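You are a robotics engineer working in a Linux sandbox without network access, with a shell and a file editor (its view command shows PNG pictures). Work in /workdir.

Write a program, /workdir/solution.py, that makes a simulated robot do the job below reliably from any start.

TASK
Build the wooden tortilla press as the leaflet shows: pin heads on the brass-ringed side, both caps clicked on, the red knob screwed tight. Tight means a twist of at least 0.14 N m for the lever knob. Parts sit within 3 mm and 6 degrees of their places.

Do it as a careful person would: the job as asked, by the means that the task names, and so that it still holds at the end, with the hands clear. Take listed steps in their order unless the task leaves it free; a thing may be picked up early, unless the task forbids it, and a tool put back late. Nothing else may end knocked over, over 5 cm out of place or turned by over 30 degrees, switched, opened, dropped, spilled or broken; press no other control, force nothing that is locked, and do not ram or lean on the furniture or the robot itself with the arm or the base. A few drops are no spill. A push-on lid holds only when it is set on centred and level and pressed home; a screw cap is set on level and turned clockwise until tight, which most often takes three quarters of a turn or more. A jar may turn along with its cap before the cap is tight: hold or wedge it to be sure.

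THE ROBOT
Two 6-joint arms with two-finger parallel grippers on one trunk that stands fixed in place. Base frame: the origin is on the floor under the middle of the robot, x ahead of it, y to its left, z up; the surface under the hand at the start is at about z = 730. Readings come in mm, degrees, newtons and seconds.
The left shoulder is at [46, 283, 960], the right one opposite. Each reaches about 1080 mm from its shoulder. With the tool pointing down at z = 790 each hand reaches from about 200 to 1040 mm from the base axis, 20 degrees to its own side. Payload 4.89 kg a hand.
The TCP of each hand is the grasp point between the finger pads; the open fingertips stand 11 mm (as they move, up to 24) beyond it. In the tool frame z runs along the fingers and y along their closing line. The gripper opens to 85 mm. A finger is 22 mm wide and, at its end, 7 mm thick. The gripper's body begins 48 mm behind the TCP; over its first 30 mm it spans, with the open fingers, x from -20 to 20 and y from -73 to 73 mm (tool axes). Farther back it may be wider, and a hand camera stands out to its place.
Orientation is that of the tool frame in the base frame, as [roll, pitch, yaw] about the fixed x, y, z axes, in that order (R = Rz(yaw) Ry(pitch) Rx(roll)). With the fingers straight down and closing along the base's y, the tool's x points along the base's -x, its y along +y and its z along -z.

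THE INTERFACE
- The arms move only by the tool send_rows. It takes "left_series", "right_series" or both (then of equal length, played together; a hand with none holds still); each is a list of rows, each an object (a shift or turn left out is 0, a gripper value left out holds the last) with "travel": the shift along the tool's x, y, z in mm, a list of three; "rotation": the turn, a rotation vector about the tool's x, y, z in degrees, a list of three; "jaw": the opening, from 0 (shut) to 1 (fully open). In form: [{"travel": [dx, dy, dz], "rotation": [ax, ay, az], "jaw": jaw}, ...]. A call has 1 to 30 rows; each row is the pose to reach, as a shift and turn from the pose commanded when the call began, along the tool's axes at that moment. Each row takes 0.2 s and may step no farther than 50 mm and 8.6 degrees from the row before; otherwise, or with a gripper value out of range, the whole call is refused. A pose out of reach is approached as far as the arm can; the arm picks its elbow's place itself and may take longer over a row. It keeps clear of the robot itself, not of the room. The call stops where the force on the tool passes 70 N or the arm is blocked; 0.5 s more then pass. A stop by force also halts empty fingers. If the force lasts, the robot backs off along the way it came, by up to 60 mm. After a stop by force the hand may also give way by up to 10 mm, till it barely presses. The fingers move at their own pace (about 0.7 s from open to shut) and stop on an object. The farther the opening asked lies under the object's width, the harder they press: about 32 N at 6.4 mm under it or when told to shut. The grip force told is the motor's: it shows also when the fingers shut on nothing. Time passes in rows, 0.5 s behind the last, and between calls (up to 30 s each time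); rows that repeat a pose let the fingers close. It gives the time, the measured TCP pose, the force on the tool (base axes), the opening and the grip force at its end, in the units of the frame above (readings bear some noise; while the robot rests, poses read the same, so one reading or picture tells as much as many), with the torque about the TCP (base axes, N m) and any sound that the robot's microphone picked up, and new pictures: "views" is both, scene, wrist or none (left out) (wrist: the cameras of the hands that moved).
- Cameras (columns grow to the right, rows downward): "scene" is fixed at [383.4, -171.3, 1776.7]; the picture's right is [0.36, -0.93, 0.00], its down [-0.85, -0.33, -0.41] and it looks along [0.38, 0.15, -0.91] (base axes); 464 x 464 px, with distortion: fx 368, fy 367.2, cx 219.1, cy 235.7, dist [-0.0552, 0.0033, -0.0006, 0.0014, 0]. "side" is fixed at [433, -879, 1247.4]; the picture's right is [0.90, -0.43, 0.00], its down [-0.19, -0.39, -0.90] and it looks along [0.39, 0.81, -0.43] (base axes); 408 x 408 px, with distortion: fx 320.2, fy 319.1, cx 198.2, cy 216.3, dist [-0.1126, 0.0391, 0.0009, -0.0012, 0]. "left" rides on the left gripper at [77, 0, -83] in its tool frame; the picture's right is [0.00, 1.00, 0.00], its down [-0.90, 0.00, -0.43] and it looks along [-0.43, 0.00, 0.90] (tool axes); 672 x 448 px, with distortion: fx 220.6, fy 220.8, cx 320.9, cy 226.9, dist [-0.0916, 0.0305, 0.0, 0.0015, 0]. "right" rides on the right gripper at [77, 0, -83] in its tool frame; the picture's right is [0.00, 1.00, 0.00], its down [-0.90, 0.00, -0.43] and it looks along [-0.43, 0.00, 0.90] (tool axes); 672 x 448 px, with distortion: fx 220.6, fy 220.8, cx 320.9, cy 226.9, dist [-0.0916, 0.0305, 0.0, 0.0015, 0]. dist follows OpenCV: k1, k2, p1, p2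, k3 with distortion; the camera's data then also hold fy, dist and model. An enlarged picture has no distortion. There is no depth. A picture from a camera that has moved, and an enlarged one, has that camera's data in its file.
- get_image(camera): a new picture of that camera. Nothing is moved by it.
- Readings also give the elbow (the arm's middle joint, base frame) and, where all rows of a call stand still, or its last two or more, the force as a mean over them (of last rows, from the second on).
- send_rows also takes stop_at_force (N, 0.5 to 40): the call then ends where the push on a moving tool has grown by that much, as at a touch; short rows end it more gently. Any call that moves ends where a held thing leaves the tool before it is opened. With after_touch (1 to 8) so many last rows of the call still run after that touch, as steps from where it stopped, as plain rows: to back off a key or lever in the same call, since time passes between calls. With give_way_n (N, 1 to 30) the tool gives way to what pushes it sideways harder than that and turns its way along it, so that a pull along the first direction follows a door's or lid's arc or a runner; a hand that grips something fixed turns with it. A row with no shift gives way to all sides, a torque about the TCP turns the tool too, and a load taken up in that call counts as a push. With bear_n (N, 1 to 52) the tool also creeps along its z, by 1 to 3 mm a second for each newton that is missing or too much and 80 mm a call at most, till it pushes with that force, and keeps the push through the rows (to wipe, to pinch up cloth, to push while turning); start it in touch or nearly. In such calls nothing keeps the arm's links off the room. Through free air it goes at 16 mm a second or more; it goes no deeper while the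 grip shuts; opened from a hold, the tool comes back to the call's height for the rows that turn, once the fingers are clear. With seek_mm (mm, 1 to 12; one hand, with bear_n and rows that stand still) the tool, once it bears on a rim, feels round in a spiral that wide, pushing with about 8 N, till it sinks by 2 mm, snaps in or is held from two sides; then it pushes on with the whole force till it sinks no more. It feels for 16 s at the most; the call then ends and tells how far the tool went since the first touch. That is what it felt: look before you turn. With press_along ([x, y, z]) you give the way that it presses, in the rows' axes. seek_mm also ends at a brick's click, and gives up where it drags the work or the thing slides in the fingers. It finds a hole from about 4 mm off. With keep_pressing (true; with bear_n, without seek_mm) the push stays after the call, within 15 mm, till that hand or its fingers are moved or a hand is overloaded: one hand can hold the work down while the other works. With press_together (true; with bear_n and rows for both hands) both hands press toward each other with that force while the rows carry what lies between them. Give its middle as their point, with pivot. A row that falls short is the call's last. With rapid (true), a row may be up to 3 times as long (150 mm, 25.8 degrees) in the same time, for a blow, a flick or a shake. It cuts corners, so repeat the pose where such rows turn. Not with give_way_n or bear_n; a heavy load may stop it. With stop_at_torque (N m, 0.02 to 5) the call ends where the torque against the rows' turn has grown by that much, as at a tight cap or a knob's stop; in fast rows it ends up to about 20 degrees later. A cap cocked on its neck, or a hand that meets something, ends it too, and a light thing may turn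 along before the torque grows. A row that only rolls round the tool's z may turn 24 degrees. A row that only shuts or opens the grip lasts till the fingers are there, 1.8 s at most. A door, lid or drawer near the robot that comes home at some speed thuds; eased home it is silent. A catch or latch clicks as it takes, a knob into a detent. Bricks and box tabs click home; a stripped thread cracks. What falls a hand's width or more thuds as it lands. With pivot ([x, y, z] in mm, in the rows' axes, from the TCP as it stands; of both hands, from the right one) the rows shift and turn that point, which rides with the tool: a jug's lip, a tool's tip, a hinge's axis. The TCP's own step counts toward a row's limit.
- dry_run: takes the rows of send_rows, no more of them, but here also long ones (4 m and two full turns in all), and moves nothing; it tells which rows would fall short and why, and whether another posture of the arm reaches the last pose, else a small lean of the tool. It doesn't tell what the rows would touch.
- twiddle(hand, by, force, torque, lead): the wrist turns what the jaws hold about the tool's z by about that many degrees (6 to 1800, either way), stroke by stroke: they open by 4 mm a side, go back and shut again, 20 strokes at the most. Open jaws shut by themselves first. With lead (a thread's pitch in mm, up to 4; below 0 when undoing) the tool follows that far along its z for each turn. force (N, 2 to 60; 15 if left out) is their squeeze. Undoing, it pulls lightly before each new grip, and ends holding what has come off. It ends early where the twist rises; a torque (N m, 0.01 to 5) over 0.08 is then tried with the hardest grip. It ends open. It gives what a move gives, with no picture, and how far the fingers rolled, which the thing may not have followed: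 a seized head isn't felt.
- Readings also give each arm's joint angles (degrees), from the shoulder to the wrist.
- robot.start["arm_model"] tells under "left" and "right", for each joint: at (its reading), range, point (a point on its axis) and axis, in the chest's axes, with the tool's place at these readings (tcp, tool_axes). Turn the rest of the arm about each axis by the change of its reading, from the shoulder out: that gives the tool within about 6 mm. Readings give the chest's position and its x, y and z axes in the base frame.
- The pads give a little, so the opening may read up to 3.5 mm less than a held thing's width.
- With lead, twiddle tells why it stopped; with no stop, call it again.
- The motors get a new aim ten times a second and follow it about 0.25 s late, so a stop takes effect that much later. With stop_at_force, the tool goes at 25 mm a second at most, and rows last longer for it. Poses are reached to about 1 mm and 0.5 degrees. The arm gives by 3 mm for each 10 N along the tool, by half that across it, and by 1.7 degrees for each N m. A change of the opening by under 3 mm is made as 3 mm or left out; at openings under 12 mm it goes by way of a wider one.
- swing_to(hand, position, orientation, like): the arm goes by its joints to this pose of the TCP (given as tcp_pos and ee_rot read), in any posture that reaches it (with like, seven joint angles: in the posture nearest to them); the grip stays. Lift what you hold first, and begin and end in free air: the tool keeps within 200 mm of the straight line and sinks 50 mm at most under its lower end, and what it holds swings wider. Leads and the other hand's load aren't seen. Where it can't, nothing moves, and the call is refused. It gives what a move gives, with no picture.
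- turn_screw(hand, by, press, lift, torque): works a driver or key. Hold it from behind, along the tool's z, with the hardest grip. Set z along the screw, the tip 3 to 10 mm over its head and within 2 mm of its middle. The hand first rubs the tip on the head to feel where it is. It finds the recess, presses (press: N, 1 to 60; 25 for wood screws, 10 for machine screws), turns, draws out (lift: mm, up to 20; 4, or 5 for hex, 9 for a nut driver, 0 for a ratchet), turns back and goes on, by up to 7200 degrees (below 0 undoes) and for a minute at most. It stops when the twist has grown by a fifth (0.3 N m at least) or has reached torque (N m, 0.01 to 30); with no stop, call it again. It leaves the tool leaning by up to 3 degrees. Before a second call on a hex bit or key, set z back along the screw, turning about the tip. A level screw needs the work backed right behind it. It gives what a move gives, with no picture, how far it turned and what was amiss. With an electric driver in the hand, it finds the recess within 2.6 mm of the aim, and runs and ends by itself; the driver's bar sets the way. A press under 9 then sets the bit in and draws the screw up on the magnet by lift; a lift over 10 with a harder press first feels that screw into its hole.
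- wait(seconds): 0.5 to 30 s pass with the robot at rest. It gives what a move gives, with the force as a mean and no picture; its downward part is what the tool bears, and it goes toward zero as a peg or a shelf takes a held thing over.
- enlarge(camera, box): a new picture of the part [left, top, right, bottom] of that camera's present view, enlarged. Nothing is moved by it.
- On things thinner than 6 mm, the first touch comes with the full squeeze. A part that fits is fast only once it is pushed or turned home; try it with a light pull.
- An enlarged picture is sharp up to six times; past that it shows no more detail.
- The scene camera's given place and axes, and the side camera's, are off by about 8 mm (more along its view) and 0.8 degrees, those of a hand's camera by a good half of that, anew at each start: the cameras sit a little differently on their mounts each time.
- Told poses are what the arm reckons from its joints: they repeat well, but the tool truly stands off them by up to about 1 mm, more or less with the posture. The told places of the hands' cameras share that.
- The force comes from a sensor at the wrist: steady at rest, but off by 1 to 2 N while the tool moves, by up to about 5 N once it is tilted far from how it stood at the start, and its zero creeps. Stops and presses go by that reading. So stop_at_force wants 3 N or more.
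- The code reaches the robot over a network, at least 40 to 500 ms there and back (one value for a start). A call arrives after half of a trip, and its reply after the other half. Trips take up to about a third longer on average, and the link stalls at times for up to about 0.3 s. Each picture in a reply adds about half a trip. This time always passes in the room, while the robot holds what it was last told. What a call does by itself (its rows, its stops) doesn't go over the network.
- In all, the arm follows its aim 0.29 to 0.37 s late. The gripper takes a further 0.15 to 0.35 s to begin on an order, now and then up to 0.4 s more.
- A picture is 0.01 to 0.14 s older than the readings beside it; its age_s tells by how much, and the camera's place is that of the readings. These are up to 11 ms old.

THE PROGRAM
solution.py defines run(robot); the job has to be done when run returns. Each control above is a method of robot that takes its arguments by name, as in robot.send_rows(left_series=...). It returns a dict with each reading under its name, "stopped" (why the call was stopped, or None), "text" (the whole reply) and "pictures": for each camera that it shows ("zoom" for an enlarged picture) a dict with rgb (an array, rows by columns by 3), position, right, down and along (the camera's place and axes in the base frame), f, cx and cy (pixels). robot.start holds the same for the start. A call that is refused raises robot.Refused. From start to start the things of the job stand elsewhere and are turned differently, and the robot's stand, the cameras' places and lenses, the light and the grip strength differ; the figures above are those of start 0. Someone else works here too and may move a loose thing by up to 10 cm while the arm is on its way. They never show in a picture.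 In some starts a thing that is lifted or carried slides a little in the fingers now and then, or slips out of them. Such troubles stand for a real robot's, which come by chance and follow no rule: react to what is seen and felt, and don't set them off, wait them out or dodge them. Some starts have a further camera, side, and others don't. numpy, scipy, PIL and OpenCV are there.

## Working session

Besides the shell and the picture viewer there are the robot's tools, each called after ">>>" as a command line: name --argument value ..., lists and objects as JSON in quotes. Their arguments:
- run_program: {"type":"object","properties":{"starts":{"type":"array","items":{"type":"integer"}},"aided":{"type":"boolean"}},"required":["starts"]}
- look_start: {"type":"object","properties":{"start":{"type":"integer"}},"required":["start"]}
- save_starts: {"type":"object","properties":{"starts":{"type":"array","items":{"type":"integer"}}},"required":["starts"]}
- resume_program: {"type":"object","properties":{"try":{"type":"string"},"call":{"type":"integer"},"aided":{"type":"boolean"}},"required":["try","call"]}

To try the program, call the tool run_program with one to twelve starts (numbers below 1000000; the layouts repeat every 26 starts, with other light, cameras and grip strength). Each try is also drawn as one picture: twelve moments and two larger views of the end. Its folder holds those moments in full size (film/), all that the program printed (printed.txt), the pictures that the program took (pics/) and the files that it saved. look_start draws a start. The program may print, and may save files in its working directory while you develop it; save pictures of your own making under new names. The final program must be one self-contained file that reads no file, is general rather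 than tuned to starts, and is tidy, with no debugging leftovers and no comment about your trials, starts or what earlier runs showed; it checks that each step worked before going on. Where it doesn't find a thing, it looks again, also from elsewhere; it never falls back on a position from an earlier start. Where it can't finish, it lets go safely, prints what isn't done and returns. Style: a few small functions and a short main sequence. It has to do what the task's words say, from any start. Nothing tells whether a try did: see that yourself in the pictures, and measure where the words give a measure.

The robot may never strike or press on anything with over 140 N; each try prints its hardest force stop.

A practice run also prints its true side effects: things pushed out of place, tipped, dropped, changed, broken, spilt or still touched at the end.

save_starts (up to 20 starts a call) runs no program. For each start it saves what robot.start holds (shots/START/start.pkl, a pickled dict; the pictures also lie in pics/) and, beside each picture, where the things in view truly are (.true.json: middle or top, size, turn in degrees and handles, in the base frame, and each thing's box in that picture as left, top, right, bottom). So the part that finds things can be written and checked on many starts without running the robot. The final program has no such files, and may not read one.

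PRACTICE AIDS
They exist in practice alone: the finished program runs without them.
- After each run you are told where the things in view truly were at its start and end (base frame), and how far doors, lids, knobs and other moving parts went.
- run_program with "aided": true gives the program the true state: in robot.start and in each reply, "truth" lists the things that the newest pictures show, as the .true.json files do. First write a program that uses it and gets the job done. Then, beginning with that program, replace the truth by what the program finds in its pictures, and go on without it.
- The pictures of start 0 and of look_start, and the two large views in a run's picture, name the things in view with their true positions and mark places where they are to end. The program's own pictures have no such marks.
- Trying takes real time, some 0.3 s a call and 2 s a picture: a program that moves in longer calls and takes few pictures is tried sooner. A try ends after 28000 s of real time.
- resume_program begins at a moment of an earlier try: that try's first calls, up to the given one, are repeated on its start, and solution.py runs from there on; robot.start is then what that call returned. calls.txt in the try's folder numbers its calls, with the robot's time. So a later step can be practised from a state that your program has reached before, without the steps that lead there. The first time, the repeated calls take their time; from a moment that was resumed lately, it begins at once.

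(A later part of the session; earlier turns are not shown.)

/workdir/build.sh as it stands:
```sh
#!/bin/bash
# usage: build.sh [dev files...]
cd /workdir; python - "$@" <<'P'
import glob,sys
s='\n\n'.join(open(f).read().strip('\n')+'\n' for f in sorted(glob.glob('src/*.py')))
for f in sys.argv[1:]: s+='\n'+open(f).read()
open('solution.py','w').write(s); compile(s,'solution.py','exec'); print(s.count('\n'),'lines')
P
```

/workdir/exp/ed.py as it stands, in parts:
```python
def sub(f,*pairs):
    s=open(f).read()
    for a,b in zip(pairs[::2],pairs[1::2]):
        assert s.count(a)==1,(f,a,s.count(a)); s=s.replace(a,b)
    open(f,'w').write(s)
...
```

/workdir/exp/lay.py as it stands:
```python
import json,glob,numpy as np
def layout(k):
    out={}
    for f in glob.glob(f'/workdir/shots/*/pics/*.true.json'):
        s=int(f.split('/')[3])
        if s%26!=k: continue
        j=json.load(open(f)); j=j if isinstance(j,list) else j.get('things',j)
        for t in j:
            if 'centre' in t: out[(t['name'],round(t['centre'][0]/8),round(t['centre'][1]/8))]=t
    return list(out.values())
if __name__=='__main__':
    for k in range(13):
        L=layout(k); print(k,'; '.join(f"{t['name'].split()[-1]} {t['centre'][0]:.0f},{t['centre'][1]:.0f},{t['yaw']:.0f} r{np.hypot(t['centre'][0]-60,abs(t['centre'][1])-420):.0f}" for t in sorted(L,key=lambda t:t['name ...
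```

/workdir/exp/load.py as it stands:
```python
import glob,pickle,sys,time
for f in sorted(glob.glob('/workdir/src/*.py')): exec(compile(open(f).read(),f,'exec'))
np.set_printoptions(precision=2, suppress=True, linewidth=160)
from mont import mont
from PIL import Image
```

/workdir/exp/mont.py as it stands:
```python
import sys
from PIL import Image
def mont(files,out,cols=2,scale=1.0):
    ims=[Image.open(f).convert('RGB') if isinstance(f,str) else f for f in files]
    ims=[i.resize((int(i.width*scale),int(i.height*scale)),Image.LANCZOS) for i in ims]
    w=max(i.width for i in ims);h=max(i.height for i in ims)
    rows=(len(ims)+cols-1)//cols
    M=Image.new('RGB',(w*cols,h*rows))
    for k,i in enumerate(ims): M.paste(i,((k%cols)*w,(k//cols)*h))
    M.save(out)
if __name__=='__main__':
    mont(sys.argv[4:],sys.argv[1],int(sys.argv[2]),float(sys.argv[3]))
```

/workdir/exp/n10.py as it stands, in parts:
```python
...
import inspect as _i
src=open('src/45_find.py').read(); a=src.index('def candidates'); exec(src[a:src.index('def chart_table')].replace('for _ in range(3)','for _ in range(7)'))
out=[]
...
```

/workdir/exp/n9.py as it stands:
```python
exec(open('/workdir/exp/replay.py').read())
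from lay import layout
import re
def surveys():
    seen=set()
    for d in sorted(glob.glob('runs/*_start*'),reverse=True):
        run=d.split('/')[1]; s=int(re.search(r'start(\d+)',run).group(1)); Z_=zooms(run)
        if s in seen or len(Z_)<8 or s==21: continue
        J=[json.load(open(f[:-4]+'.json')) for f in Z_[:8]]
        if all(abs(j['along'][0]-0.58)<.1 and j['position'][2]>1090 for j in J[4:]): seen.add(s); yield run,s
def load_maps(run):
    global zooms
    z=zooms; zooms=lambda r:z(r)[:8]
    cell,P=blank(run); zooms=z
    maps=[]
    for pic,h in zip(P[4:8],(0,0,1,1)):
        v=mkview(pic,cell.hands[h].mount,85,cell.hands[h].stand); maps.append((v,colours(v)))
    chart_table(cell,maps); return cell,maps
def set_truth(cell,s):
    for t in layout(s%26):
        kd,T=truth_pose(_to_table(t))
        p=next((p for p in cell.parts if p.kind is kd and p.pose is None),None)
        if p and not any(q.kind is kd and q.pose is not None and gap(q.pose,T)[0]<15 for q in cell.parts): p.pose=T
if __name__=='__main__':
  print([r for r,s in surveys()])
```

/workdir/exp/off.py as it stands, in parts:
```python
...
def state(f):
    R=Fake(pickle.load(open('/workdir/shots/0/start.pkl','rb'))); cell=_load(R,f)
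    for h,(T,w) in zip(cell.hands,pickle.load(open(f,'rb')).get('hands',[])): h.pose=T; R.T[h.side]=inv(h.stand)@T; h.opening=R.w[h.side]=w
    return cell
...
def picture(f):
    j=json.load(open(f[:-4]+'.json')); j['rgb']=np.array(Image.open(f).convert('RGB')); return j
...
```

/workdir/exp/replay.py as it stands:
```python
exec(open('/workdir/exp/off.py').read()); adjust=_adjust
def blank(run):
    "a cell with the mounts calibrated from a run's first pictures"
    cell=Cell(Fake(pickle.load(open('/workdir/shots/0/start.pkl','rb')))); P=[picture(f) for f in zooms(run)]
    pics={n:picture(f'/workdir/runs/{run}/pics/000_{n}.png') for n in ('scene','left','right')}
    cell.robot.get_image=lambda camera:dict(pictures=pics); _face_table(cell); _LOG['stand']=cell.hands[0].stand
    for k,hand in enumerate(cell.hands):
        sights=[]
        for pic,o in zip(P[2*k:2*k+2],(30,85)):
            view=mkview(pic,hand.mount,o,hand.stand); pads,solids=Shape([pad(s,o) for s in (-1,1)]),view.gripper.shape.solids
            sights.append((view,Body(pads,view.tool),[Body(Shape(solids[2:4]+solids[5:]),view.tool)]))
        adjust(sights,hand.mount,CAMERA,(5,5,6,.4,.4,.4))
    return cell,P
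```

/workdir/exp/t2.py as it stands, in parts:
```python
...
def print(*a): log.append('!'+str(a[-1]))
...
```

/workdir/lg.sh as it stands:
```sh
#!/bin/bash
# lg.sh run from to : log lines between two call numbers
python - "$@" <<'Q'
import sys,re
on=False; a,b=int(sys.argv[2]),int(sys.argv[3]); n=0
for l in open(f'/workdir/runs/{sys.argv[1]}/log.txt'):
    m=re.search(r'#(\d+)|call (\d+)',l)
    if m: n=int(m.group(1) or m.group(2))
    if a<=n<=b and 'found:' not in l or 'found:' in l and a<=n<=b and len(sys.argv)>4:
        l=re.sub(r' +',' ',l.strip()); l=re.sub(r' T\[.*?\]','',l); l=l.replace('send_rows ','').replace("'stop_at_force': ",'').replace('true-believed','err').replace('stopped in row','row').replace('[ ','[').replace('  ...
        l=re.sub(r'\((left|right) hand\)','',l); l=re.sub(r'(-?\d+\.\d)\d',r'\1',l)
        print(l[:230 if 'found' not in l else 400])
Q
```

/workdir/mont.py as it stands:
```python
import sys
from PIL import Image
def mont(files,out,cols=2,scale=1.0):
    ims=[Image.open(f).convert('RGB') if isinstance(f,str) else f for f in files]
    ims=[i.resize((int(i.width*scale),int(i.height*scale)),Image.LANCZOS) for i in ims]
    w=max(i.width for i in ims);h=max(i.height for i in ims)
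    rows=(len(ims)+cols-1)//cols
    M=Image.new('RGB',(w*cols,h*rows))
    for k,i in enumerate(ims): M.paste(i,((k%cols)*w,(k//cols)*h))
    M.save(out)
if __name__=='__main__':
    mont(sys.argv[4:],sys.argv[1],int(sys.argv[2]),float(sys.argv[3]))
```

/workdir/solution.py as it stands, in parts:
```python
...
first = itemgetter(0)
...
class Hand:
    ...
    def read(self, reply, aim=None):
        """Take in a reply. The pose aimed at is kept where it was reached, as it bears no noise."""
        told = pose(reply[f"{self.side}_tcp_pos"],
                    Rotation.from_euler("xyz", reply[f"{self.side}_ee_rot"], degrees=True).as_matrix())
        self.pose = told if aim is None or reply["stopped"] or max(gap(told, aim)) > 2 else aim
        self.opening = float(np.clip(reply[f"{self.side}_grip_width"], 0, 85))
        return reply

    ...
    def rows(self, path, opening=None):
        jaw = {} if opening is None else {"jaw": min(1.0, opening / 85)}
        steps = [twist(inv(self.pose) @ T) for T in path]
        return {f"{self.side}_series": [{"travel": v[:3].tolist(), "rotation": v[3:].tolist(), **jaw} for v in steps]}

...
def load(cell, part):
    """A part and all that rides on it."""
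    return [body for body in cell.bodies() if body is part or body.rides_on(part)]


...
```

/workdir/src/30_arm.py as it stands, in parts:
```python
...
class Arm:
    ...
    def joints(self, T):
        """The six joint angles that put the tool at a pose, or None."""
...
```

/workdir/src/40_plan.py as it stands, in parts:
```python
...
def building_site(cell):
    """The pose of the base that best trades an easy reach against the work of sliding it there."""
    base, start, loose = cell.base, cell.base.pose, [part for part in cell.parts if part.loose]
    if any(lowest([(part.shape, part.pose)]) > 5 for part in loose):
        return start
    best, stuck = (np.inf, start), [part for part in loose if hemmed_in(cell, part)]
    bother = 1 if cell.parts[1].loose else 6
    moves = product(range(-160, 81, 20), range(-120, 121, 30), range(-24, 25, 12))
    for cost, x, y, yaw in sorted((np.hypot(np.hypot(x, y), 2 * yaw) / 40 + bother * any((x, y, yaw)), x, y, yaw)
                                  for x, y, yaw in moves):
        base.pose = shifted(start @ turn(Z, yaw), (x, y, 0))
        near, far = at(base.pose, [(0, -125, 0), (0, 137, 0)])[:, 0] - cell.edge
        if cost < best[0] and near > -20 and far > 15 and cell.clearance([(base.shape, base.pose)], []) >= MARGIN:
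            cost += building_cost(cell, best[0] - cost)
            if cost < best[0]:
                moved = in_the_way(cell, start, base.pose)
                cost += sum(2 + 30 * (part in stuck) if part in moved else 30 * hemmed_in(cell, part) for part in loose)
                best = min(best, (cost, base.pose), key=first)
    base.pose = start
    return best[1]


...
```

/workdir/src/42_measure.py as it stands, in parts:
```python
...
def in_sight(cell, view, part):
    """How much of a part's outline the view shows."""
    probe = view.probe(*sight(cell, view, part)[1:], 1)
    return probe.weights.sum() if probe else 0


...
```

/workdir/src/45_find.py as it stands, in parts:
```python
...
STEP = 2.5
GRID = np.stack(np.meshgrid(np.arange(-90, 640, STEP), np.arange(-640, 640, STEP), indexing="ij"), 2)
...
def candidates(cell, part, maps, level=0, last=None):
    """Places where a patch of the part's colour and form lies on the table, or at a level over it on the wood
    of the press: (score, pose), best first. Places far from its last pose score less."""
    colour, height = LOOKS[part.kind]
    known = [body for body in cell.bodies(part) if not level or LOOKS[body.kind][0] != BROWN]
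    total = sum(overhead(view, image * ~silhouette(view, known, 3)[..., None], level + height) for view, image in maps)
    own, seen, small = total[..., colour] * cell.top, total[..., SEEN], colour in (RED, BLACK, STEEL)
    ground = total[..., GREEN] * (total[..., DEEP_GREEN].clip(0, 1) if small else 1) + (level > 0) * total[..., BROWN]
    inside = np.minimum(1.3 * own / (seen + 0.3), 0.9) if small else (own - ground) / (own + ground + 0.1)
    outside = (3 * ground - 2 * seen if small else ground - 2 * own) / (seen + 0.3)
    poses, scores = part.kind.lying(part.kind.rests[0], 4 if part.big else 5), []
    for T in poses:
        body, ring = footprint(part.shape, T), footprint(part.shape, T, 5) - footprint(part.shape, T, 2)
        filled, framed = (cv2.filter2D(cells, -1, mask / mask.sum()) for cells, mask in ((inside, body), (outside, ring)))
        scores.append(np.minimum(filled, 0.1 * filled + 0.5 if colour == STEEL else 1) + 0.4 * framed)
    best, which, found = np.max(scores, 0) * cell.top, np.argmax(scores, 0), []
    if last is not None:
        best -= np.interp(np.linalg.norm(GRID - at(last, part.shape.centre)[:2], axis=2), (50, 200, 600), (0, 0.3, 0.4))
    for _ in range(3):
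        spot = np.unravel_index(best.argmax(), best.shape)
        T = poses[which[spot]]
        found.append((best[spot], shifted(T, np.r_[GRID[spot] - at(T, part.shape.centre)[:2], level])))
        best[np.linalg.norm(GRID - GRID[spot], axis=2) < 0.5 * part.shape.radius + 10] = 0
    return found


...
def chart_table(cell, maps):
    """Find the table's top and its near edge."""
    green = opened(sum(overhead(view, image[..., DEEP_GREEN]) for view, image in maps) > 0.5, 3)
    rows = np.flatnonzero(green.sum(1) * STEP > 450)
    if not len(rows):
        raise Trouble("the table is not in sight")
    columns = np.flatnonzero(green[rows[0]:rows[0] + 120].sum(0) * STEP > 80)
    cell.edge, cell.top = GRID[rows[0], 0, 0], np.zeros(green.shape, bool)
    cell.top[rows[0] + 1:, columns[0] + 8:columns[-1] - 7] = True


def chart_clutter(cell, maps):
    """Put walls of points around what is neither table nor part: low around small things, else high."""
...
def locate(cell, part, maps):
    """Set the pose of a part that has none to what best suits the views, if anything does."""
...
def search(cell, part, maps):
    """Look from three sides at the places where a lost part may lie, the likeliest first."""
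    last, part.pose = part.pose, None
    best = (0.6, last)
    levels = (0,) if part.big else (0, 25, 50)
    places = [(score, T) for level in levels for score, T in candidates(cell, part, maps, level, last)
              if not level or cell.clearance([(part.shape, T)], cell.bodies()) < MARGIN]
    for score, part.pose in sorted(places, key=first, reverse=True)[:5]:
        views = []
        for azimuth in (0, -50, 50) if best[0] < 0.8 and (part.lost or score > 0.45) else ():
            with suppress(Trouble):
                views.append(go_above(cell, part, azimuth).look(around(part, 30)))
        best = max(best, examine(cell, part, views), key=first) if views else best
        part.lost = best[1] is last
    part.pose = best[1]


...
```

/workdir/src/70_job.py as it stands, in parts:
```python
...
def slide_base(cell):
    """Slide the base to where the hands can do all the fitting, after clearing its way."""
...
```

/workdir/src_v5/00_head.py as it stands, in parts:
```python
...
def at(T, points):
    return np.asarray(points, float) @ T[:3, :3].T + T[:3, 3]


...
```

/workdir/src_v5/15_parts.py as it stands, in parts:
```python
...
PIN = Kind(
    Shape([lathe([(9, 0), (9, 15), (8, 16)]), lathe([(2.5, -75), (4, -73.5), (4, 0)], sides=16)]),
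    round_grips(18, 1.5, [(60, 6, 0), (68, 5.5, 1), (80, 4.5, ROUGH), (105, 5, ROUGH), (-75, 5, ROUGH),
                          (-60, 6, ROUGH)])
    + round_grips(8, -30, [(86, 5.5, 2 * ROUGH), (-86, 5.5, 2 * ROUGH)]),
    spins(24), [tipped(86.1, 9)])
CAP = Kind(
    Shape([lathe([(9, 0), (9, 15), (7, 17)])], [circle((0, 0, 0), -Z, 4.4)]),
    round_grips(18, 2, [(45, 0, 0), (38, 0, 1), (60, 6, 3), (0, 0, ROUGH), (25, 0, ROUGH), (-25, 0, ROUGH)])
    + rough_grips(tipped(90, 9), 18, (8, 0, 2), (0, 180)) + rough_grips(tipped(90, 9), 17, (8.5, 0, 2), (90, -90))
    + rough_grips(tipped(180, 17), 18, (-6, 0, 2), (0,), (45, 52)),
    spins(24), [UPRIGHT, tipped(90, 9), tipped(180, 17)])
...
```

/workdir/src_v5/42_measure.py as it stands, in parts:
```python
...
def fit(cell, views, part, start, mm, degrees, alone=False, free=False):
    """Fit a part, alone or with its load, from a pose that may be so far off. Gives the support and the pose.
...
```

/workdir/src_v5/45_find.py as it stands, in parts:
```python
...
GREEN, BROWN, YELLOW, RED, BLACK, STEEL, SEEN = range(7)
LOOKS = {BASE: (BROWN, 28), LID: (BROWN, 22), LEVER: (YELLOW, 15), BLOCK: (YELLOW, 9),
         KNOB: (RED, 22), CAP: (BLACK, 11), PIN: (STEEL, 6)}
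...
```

View /workdir/v/m.png

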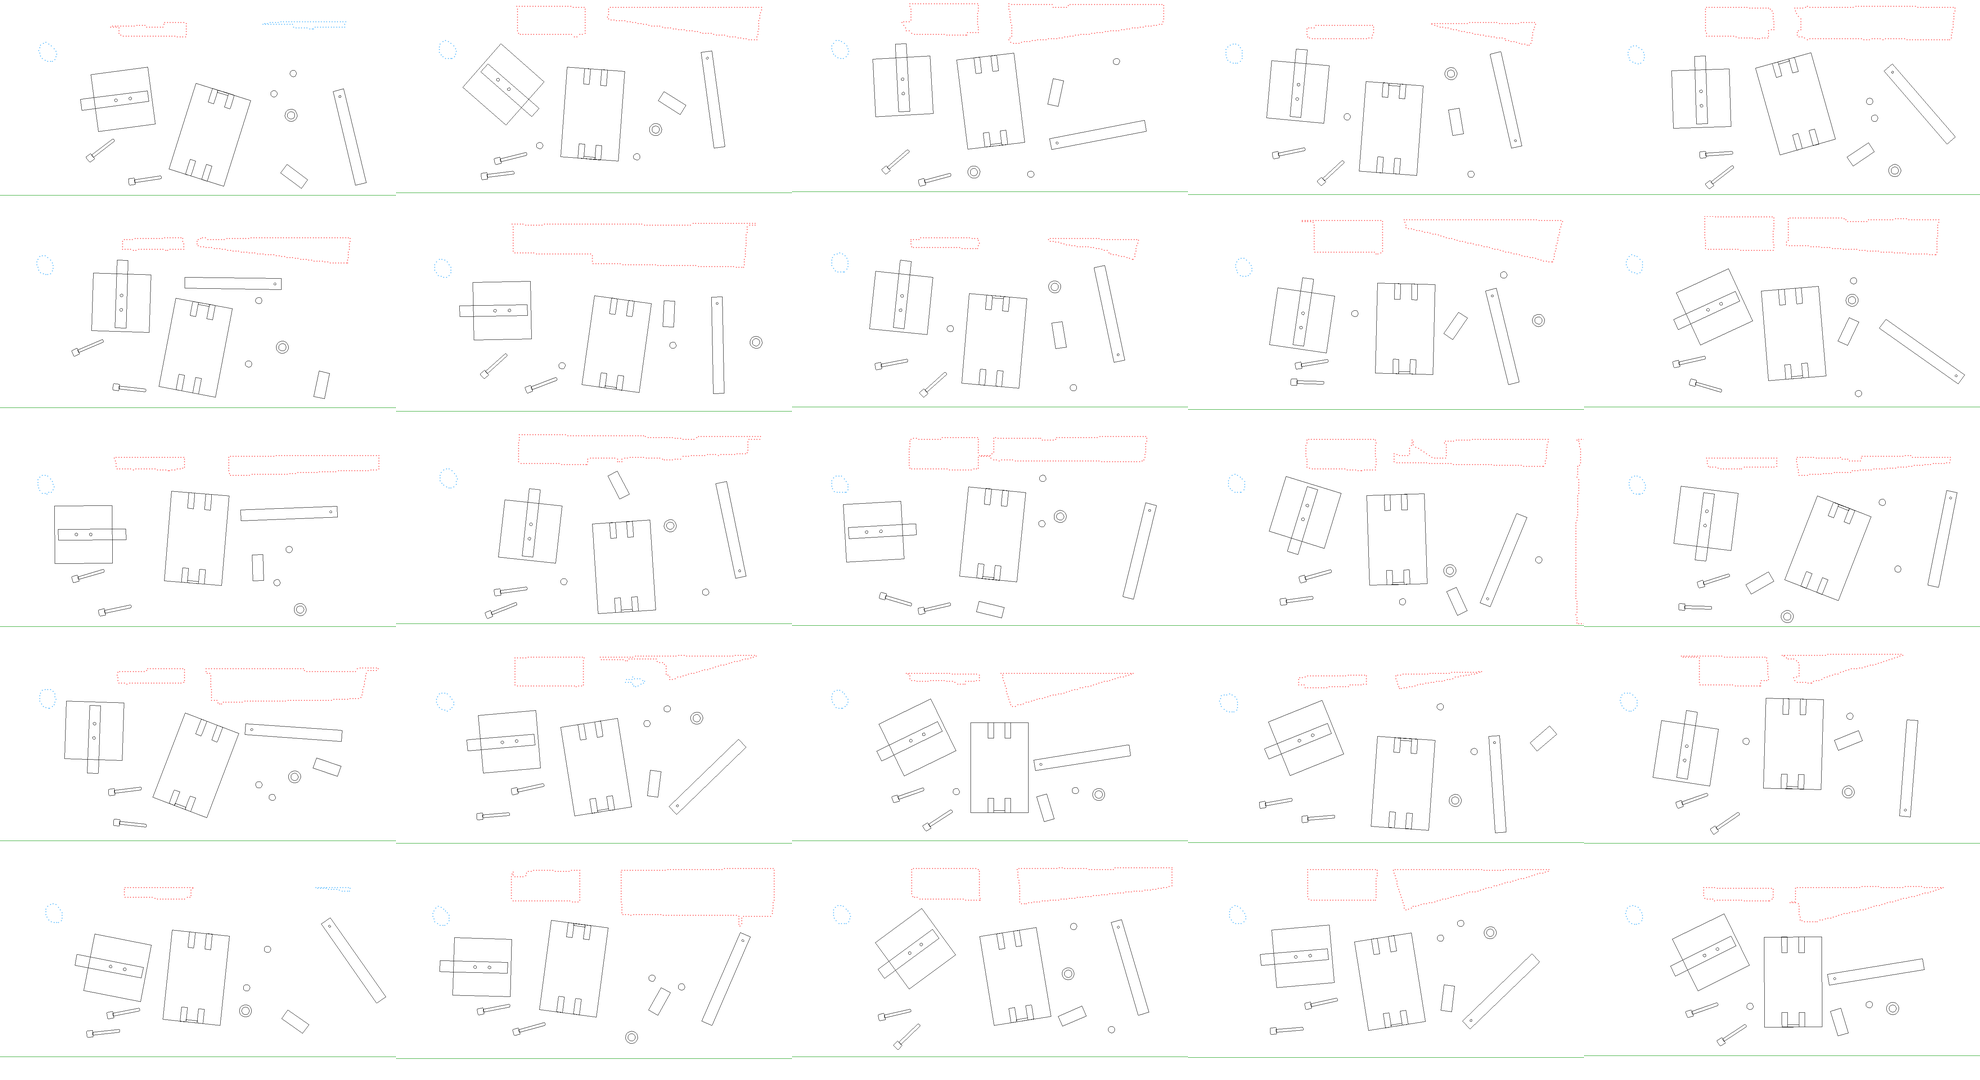

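```bash
cd /workdir && export OMP_NUM_THREADS=1 OPENBLAS_NUM_THREADS=1 && python - <<'P'
import sys; sys.path.insert(0,'exp')
from ed import *
f='src/45_find.py'
sub(f,'green[rows[0]:rows[0] + 120].sum(0) * STEP > 80','green[rows[0]:rows[0] + 80].sum(0) * STEP > 120',
'''sorted(places, key=first, reverse=True)[:5]:''','''sorted(places, key=first, reverse=True)[:4] + candidates(cell, part, maps)[:1]:''',
'''the likeliest first."""''','''those near its last pose first."""''',
'''        filled, framed = (cv2.filter2D(cells, -1, mask / mask.sum()) for cells, mask in ((inside, body), (outside, ring)))
''','''        filled, framed = cv2.filter2D(inside, -1, body / body.sum()), cv2.filter2D(outside, -1, ring / ring.sum())
''')
sub('src/40_plan.py','range(-24, 25, 12)','range(-48, 49, 12)')
P
cat > exp/mktab.py <<'P'
__name__='x'; exec(open('/workdir/exp/n9.py').read())
new=pickle.load(open('exp/tables2.pkl','rb')); done=set()
for run,s in surveys():
    if s%26 in done: continue
    cell,maps=load_maps(run); set_truth(cell,s); chart_clutter(cell,maps); done.add(s%26)
    new[s%26]=(cell.edge,cell.top,cell.clutter,cell.hands[0].stand); print(s,cell.edge,GRID[0,cell.top.any(0),1][[0,-1]],end='|')
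pickle.dump(new,open('exp/tables2.pkl','wb'))
P
python exp/mktab.py; ./build.sh; awk 'length>120' solution.py
cat > fuzz.sh <<'P'
#!/bin/bash
export OMP_NUM_THREADS=1 OPENBLAS_NUM_THREADS=1
(python exp/t2.py $1 $(seq 0 2 25) > v/f1.txt 2>&1 & python exp/t2.py $1 $(seq 1 2 25) > v/f2.txt 2>&1; wait); cat v/f1.txt v/f2.txt | sort -n | tail -${2:-30}
P
timeout 570 python exp/t2.py 0 21 24 25 20
```

```text
42 7.5 [-512.5  510. ]|41 2.5 [-512.5  515. ]|22 5.0 [-515.  510.]|20 0.0 [-502.5  522.5]|19 5.0 [-522.5  500. ]|18 -2.5 [-500.  525.]|17 0.0 [-492.5  530. ]|14 5.0 [-502.5  520. ]|13 0.0 [-530.   497.5]|9 2.5 [-507.5  517.5]|5 2.5 [-505.  520.]|3 7.5 [-517.5  507.5]|1 0.0 [-502.5  522.5]|8 10.0 [-512.5  512.5]|7 2.5 [-527.5  500. ]|32 10.0 [-502.5  520. ]|10 -2.5 [-507.5  520. ]|4 7.5 [-502.5  525. ]|12 0.0 [-522.5  502.5]|11 7.5 [-507.5  517.5]|0 5.0 [-515.  510.]|2 -2.5 [-510.   512.5]|1657 lines
21 site[98. 60.]48 pin:r4 base:r0 lid:r0 pin:l4 cap:r7 block:r4 lever:r2 pin:l3 cap:r4 knob:r0 knob:r0 sim 459 cpu 50
24 site[122. -48.]12 block:r2 base:r0 lid:l4 pin:l3 cap:r3 block:r2 lever:r2 pin:l3 cap:r3 knob:r7 knob:r1 knob:r2 sim 512 cpu 59
25 site[99. 18.]12 base:l0 lid:l0 pin:l4 cap:r3 block:r2 lever:r2 pin:l3 cap:r3 knob:r1 knob:r3 sim 421 cpu 35
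20 site[229.  26.]12 base:l0 lid:l1 pin:r11 cap:l10 block:r3 lever:r5 pin:l4 pin:r4 cap:r5 cap:l4 knob:r0 knob:l0 sim 566 cpu 49
```

```bash
cd /workdir && ./build.sh dev_common.py exp/m3.py && (nohup ./fuzz.sh 0 > v/fuzz0.txt 2>&1 &)
```

```text
1814 lines
```

>>> run_program --starts '[21,47]' --aided true

```text
start 21: the program ran to its end; ended at 1202 s after 404 calls; force stops 0; side effects: none; picture: runs/036_start21/film.png
truly, at the start (base frame, mm): press base middle [571.0, -543.0, 790.0], turned -131.0 degrees; press lid middle [851.0, -408.0, 759.0], turned 143.0 degrees; pressure block middle [400.0, -596.0, 737.0], turned 157.0 degrees; press lever middle [384.0, -847.0, 749.0], turned 165.0 degrees; hinge pin middle [690.0, -263.0, 737.0], turned -16.0 degrees; hinge pin middle [602.0, -340.0, 737.0], turned -65.0 degrees; lever knob middle [493.0, -662.0, 745.0], turned -11.0 degrees; pin cap middle [416.0, -465.0, 738.0], turned 134.0 degrees; pin cap middle [292.0, -629.0, 738.0], turned -48.0 degrees; domino middle [-106.0, -931.0, 754.0], turned 172.0 degrees; tortilla press leaflet middle [610.0, -932.0, 863.0], turned -133.0 degrees
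truly, at the end (base frame, mm): press base middle [568.0, -440.0, 790.0], turned -81.0 degrees; press lid middle [587.0, -437.0, 787.0], turned -81.0 degrees; pressure block middle [569.0, -440.0, 813.0], turned -82.0 degrees; press lever middle [585.0, -437.0, 839.0], turned -81.0 degrees; hinge pin middle [464.0, -454.0, 833.0], turned 9.0 degrees; hinge pin middle [672.0, -421.0, 792.0], turned 8.0 degrees; lever knob middle [699.0, -418.0, 862.0], turned 129.0 degrees; pin cap middle [471.0, -497.0, 833.0], turned 9.0 degrees; pin cap middle [679.0, -464.0, 793.0], turned 10.0 degrees; tortilla press leaflet middle [610.0, -932.0, 863.0], turned -133.0 degrees
#66 the left hand was held up on its way
#126 the base is not where it was
calls 403 t 1201.8
end: lid 0,0,0; pin 0,1,-1; cap 1,1,0; block 0,1,0; lever 0,1,0; pin 0,0,0; cap 1,0,0; knob -1,1,1

start 47: the program ran to its end; ended at 983 s after 320 calls; force stops 0; side effects: none; picture: runs/036_start47/film.png
truly, at the start (base frame, mm): press base middle [571.0, -543.0, 790.0], turned -131.0 degrees; press lid middle [851.0, -408.0, 759.0], turned 143.0 degrees; pressure block middle [400.0, -596.0, 737.0], turned 157.0 degrees; press lever middle [384.0, -847.0, 749.0], turned 165.0 degrees; hinge pin middle [690.0, -263.0, 737.0], turned -16.0 degrees; hinge pin middle [602.0, -340.0, 737.0], turned -65.0 degrees; lever knob middle [493.0, -662.0, 745.0], turned -11.0 degrees; pin cap middle [416.0, -465.0, 738.0], turned 134.0 degrees; pin cap middle [292.0, -629.0, 738.0], turned -48.0 degrees
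truly, at the end (base frame, mm): press base middle [579.0, -428.0, 790.0], turned -82.0 degrees; press lid middle [597.0, -426.0, 787.0], turned -83.0 degrees; pressure block middle [578.0, -428.0, 813.0], turned -82.0 degrees; press lever middle [595.0, -426.0, 839.0], turned -82.0 degrees; hinge pin middle [475.0, -439.0, 832.0], turned 7.0 degrees; hinge pin middle [683.0, -412.0, 792.0], turned 7.0 degrees; lever knob middle [710.0, -410.0, 862.0], turned 147.0 degrees; pin cap middle [480.0, -482.0, 832.0], turned 8.0 degrees; pin cap middle [688.0, -455.0, 792.0], turned 8.0 degrees; tortilla press leaflet middle [610.0, -932.0, 863.0], turned -133.0 degrees
calls 319 t 981.9
end: lid 1,-1,0; pin 1,0,-1; cap 1,-1,-1; block 0,-1,0; lever 0,0,0; pin -1,0,-1; cap -1,-1,-1; knob 0,0,1
```

```bash
cd /workdir; cat v/fuzz0.txt; ./lg.sh 036_start21 55 135
```

```text
0 site[103.  34.]24 base:l0 lid:l1 pin:l4 cap:r17 block:r2 lever:r2 pin:l3 cap:r3 knob:r1 knob:r2 sim 410 cpu 28
1 site[84. 64.]36 pin:l5 base:r0 lid:l2 pin:l7 cap:r3 block:r2 lever:r12 lever:r2 pin:l3 cap:r3 knob:r1 knob:r1 sim 499 cpu 27
2 site[166. -33.]24 base:r0 lid:l2 pin:r15 cap:r7 cap:l5 block:r2 lever:r4 pin:l4 pin:r4 cap:r7 cap:l4 knob:r0 knob:r0 sim 545 cpu 30
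3 site[125. -83.]0 base:r0 lid:l2 pin:l3 cap:r3 block:r4 lever:r4 pin:l3 cap:r3 knob:r1 knob:r1 sim 429 cpu 8
4 site[174.   7.]0 lid:l12 lid:l1 pin:l3 pin:r3 cap:l4 block:r3 lever:r19 lever:r3 pin:l3 pin:r3 cap:r8 cap:l6 knob:r0 knob:l0 sim 608 cpu 34
5 site[116. -37.]12 block:l2 base:r0 lid:l1 pin:l3 cap:r5 block:r2 lever:r2 pin:l3 cap:r3 knob:r1 knob:r3 sim 449 cpu 38
6 site[173. -12.]12 base:r0 lid:l7 lid:l4 pin:r3 cap:l6 block:r2 lever:r3 pin:l4 pin:r4 cap:l4 knob:r6 knob:r0 knob:r0 sim 517 cpu 19
7 site[106. -54.]12 base:r0 lid:l1 pin:l4 cap:r4 block:r2 lever:r2 pin:l3 cap:r3 knob:r1 knob:r2 sim 407 cpu 17
8 site[114.  -2.]24 base:r0 lid:l1 pin:l4 cap:r7 block:r2 lever:r2 pin:l3 cap:r3 knob:r1 knob:r2 sim 443 cpu 25
9 site[101.  -1.]24 cap:l2 base:r0 lid:l3 lid:l1 pin:l4 cap:r3 block:r2 lever:r3 pin:l3 cap:r3 knob:r0 knob:r0 sim 497 cpu 58
10 site[104. -93.]12 base:r0 lid:l8 pin:l3 cap:r3 block:r2 lever:r2 pin:l3 cap:r3 knob:r0 knob:r0 sim 430 cpu 11
11 site[99. -2.]36 pin:l1 knob:r2 base:r0 lid:l1 pin:l4 cap:r3 block:r2 lever:r2 pin:l3 cap:r3 knob:r0 knob:r0 sim 480 cpu 75
12 site[172.  -8.]12 base:r0 lid:l6 pin:r3 cap:r6 cap:l3 block:r2 lever:r2 pin:l3 pin:r3 cap:r5 cap:l3 knob:r0 knob:r0 sim 538 cpu 46
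13 site[ 157. -127.]36 base:r0 lid:l6 lid:l5 pin:l3 pin:r3 cap:r7 cap:l3 block:r2 lever:r2 lever:r2 pin:l5 pin:r4 cap:r7 cap:l4 knob:r0 knob:r0 sim 693 cpu 63
14 site[94. 36.]12 pin:l5 base:r0 lid:l7 lid:l5 pin:l7 cap:r3 block:r2 lever:r10 pin:l3 cap:r3 knob:r0 knob:r1 sim 532 cpu 31
15 site[113.  19.]36 base:r0 lid:l0 pin:l4 cap:r3 block:r2 lever:r2 pin:l3 cap:r3 knob:r13 knob:r2 sim 442 cpu 22
16 site[ 92. -61.]36 block:r1 lever:r0 base:r0 lid:l4 lid:l2 pin:l7 cap:r4 block:r2 lever:r2 pin:l3 cap:r3 knob:r0 knob:r1 sim 515 cpu 61
17 site[164. -48.]0 lid:l2 pin:l3 pin:r3 cap:r6 cap:l4 block:r3 lever:r4 pin:l3 pin:r3 cap:r9 cap:l6 knob:r0 knob:r0 sim 615 cpu 100
18 site[114. -62.]0 block:r0 base:r0 lid:l1 pin:l3 cap:r4 block:r2 lever:r4 pin:l3 cap:r3 knob:r2 knob:r4 sim 446 cpu 43
19 site[84. 65.]36 base:r0 lid:l6 pin:l7 cap:r3 block:r2 lever:r2 pin:l3 cap:r3 knob:r1 knob:r1 sim 468 cpu 29
20 site[229.  26.]12 base:l0 lid:l1 pin:r11 cap:l10 block:r3 lever:r5 pin:l4 pin:r4 cap:r5 cap:l4 knob:r0 knob:l0 sim 566 cpu 117
21 site[98. 60.]48 pin:r4 base:r0 lid:r0 pin:l4 cap:r7 block:r4 lever:r2 pin:l3 cap:r4 knob:r0 knob:r0 sim 459 cpu 53
22 site[108. -70.]24 base:r0 lid:l4 pin:l4 cap:r3 block:r2 lever:r2 pin:l3 cap:r3 knob:r0 knob:r1 sim 443 cpu 17
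23 site[100. -52.]12 block:r0 base:r0 lid:l3 pin:l4 cap:r3 block:r2 lever:r2 pin:l3 cap:r3 knob:r0 knob:r1 sim 470 cpu 60
24 site[122. -48.]12 block:r2 base:r0 lid:l4 pin:l3 cap:r3 block:r2 lever:r2 pin:l3 cap:r3 knob:r7 knob:r1 knob:r2 sim 512 cpu 68
25 site[99. 18.]12 base:l0 lid:l0 pin:l4 cap:r3 block:r2 lever:r2 pin:l3 cap:r3 knob:r1 knob:r3 sim 421 cpu 42
>> #63 slide_base
>> #63 shift lever cap
>> #63 take [left cost 5.2 grip 0.0 to [115. 200. 730.]] lever cap
Setback: the left hand was held up on its way
>> #66 let_go
== checkpoint survey call 70
>> #114 slide_base
>> #114 take [right cost 0.0 grip 0.0 to [104.3 35.5 728.6]] base
fit o001 f294 base sup 0.9 [-0.2 -0.3 -0.8 -0.0 -0. 0.0]
fit o001 f294 base sup 0.6 [0.2 0.1 -0.7 0.0 0. 0.0]
measured base err [-0.2 -0.5 0.3] t0 /0
#119 {8} r p[649.6 -612. 804.1] F[0.1 0.1 -0.4] w79.2
#121 {20} r p[674.9 -446.8 803.5] F[0.8 -3.4 3.8] w63.2
>> #123 inspect
fit o002 f409 base sup 0.2 [9.6 -1.1 0.0 -0. -0. 4.0]
fit o002 f409 base sup 0.2 [-8.5 -2.9 1.1 -0. 0. 0.3]
measured base err [62.3 -47.6 0.9] t0 /0
Setback: the base is not where it was
>> #126 let_go
== checkpoint survey call 129
```

View /workdir/runs/036_start21/film.png

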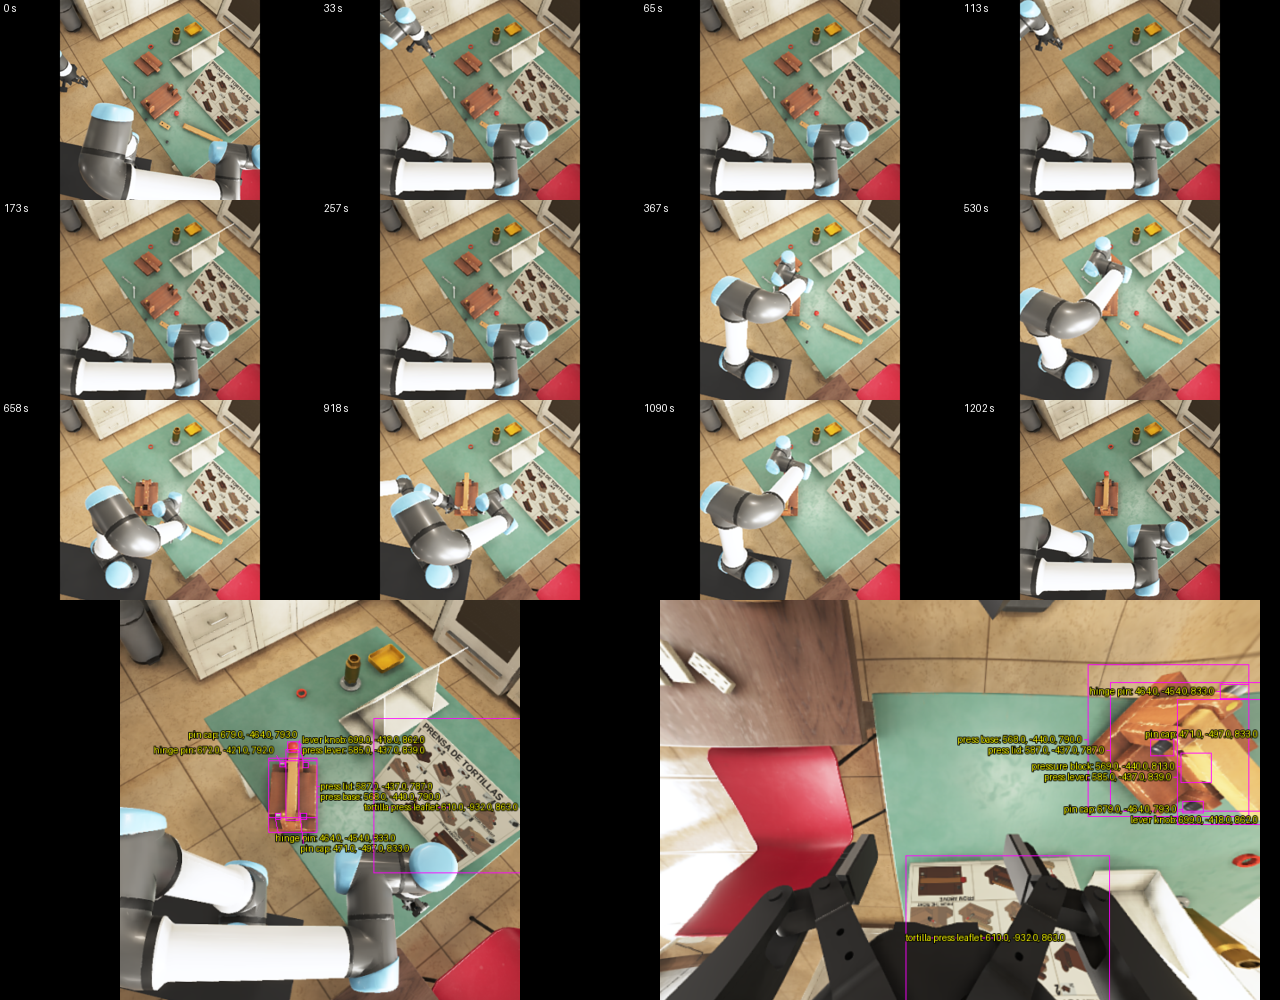

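```bash
cd /workdir && grep -n "found\|stand\|held up\|#6[3-9]\|examined\|search" runs/036_start21/log.txt | cut -c1-420 | head -30; echo; grep -n "found\|stand\|held up\|examined\|search" runs/036_start47/log.txt | cut -c1-420 | head; sed -n 60,70p runs/036_start21/calls.txt; grep -v "^   \|^>>\|^==" runs/036_start21/log.txt | grep -i "short\|clear\|reach\|block" | cut -c1-300 | head
```

```text
1:stand [ 472.06 -410.14    0.      0.      0.    -44.75]
2:   found: base [-0.4 -0.2  0.9] t0; lid [2.4 0.9 0.6] t0; lid pin [3.4 2.5 0. ] t94; lid cap [-0.5 -0.3 -0.5] t0; block [-0.2  0.8 -0.1] t0; lever [ 0.1 -0.4 -0.3] t0; lever pin [ 1.8 -0.4  0. ] t94; lever cap [-0.4  0.4 -0.5] t0; knob [ 1.1  1.6 -0.3] t0;
3:>> #63 slide_base 
4:>> #63 shift  lever cap  
5:>> #63 take  [left cost 5.2 grip 0.0 to [115. 200. 730.]] lever cap
6:Setback: the left hand was held up on its way
7:>> #66 let_go 
9:   found: base [-0.6 -0.3  0.9] t0; lid [2.4 0.3 0.6] t0; lid pin [2.  0.3 0. ] t94; lid cap [-0.3 -0.2 -0.5] t0; block [-0.4  0.8 -0.1] t0; lever [-0.1 -0.6 -0.3] t0; lever pin [ 1.8 -0.7  0. ] t94; lever cap [ 1.5  1.1 -0.5] t0; knob [ 1.2  1.7 -0.3] t0;
24:>> #144 search  base 
25:   examined base 3 views sup 0.90 at [166. -12. 790.] tilt 0 off [ 0.3  0.3 -0.5] t0
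27:   found: base [ 0.3  0.3 -0.5] t0; lid [2.4 0.3 0.6] t0; lid pin [2.  0.3 0. ] t94; lid cap [-0.3 -0.2 -0.5] t0; block [-0.4  0.8 -0.1] t0; lever [-0.1 -0.6 -0.3] t0; lever pin [ 1.8 -0.7  0. ] t94; lever cap [ 1.5  1.1 -0.5] t0; knob [ 1.2  1.7 -0.3] t0;

1:stand [ 467.17 -393.01    0.      0.      0.    -45.25]
2:   found: base [ 0.8 -0.5  0.4] t0; lid [ 0.3 -0.5 -0.9] t0; lid pin [-0.3 -0.5  0. ] t94; lid cap [ 0.7 -0.7 -0.5] t0; block [ 0.8  1.2 -0. ] t0; lever [0.9 0.2 0.2] t0; lever pin [ 3.7 -0.5  0. ] t94; lever cap [-0.6  0.3 -0.5] t0; knob [ 1.5  0.9 -0.3] t0;
60 134.1 s enlarge
61 137.1 s send_rows
62 138.2 s wait
63 138.4 s enlarge
64 172.6 s send_rows
65 179.5 s send_rows
66 183.3 s send_rows
67 185.2 s send_rows
68 192.1 s send_rows
69 195.9 s send_rows
70 197.4 s send_rows
```

```bash
cd /workdir && python mont.py v/m.png 4 0.6 $(ls runs/036_start21/pics/*zoom.png | sed -n 5,16p)
```

```text
(no output)
```

View /workdir/v/m.png

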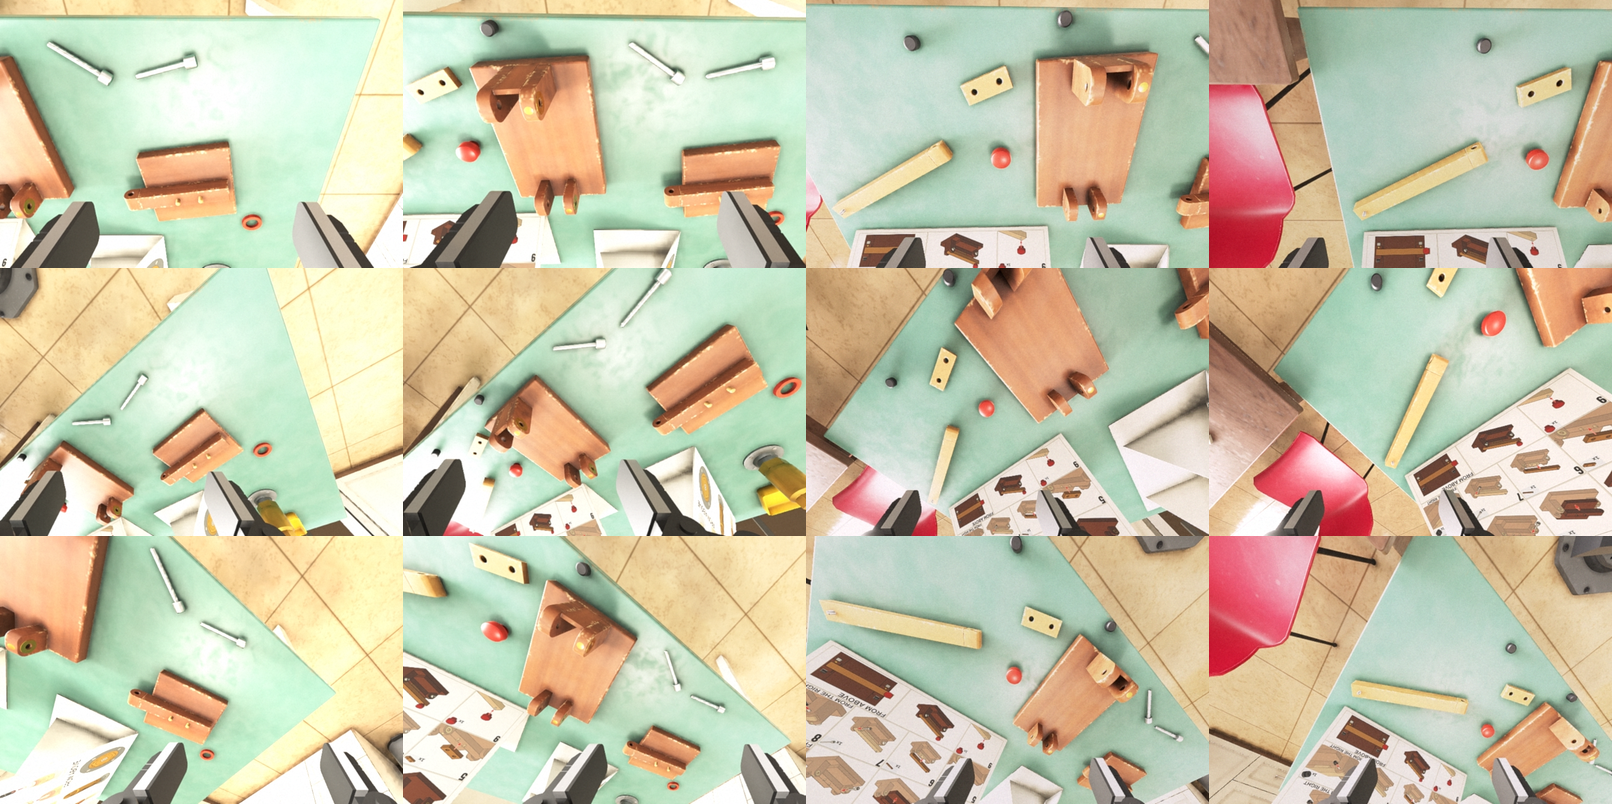

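```bash
cd /workdir && export OMP_NUM_THREADS=1 OPENBLAS_NUM_THREADS=1 && cat > exp/n12.py <<'P'
__name__='x'; exec(open('/workdir/exp/n9.py').read())
run=sys.argv[1]
cell,maps=load_maps(run)
for part in sorted(cell.parts,key=lambda part: list(LOOKS).index(part.kind)):
    if part.kind in(PIN,CAP):
        for score,T in candidates(cell,part,maps):
            part.pose=T
            shown = sorted(((in_sight(cell, view, part), view) for view, _ in maps), key=first, reverse=True)
            fits = [fit(cell, [view], part, T, 4, 3) for amount, view in shown[:2] if amount]
            print('  cand',round(score,2),at(T,part.shape.centre).round(),[round(float(s),2) for s,_ in fits])
        part.pose=None
    locate(cell,part,maps); print(part.name, None if part.pose is None else at(part.pose,part.shape.centre).round())
ims=[np.hstack([v.picture['rgb'][...,::-1],(np.dstack([m[...,STEEL],m[...,GREEN]*.3+m[...,DEEP_GREEN]*.4,m[...,BLACK]])*255).astype(np.uint8)]) for v,m in maps[:2]]
cv2.imwrite('v/m.png',np.vstack(ims))
P
python exp/n12.py 036_start21; cat > exp/n13.py <<'P'
exec(open('/workdir/exp/off.py').read())
cell=state('/workdir/runs/036_start21/state70.pkl')
h=cell.hands[0]; f=h.follow
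def follow(path,opening=None,**k):
    for T in path[::3]+path[-1:]: print(T[:3,3].round(),h.joints(T).round())
    print('--'); f(path,opening,**k)
h.follow=follow
def measure(*a): raise SystemExit
slide_base(cell)
P
python exp/n13.py
```

```text
base [165. -25. 789.]
lid [264. 268. 758.]
lever [ 245. -372.  749.]
block [  80. -184.  737.]
knob [ 192. -166.  745.]
  cand 0.99 [  28. -280.  738.] [0.83, 0.96]
  cand 0.51 [  0. -75. 738.] [0.59, 0.89]
  cand 0.43 [ 52. 222. 738.] [0.25, 0.32]
lid cap [  27. -282.  738.]
  cand 0.51 [  0. -75. 738.] [0.59, 0.89]
  cand 0.43 [ 52. 222. 738.] [0.25, 0.32]
  cand 0.43 [ 52. 170. 738.] [0.65, 0.5]
lever cap None
  cand 0.91 [ 42. 140. 737.] [0.83, 0.98]
  cand 0.88 [ 50. 260. 737.] [0.79, 0.86]
  cand 0.67 [ 40. 292. 737.] [0.34, 0.36]
lid pin [ 40. 141. 737.]
  cand 0.88 [ 50. 260. 737.] [0.79, 0.86]
  cand 0.67 [ 40. 292. 737.] [0.34, 0.36]
  cand 0.65 [418. 182. 737.] [0.24, 0.33]
lever pin [ 49. 258. 737.]
[-487.  400. 1033.] [-11. -14. 118.  89.   0. -37.]
[-448.  405. 1044.] [-15.  -9. 114.  87.   3. -43.]
[-407.  405. 1051.] [-18.  -4. 109.  86.   5. -49.]
[-365.  401. 1057.] [-22.   1. 104.  84.   7. -55.]
[-321.  391. 1059.] [-26.   6.  99.  82.   9. -61.]
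[-278.  376. 1060.] [-29.  11.  94.  80.  11. -68.]
[-235.  355. 1057.] [-33.  16.  89.  78.  13. -74.]
[-194.  330. 1052.] [-36.  21.  84.  76.  16. -80.]
[-155.  299. 1045.] [-40.  26.  80.  74.  18. -86.]
[-119.  262. 1036.] [-44.  30.  75.  73.  20. -92.]
[ -87.  222. 1024.] [-47.  35.  70.  71.  22. -99.]
[ -60.  177. 1010.] [ -51.   40.   65.   69.   24. -105.]
[-38. 129. 994.] [ -54.   45.   60.   67.   26. -111.]
[-21.  78. 976.] [ -58.   50.   55.   65.   28. -117.]
[-11.  25. 956.] [ -62.   55.   51.   63.   31. -123.]
[ -7. -29. 935.] [ -65.   60.   46.   61.   33. -129.]
[ -9. -84. 913.] [ -69.   65.   41.   60.   35. -136.]
[ -9. -84. 829.] [ -69.   71.   42.   60.   35. -136.]
[ -9. -84. 802.] [ -69.   73.   42.   60.   35. -136.]
--
```

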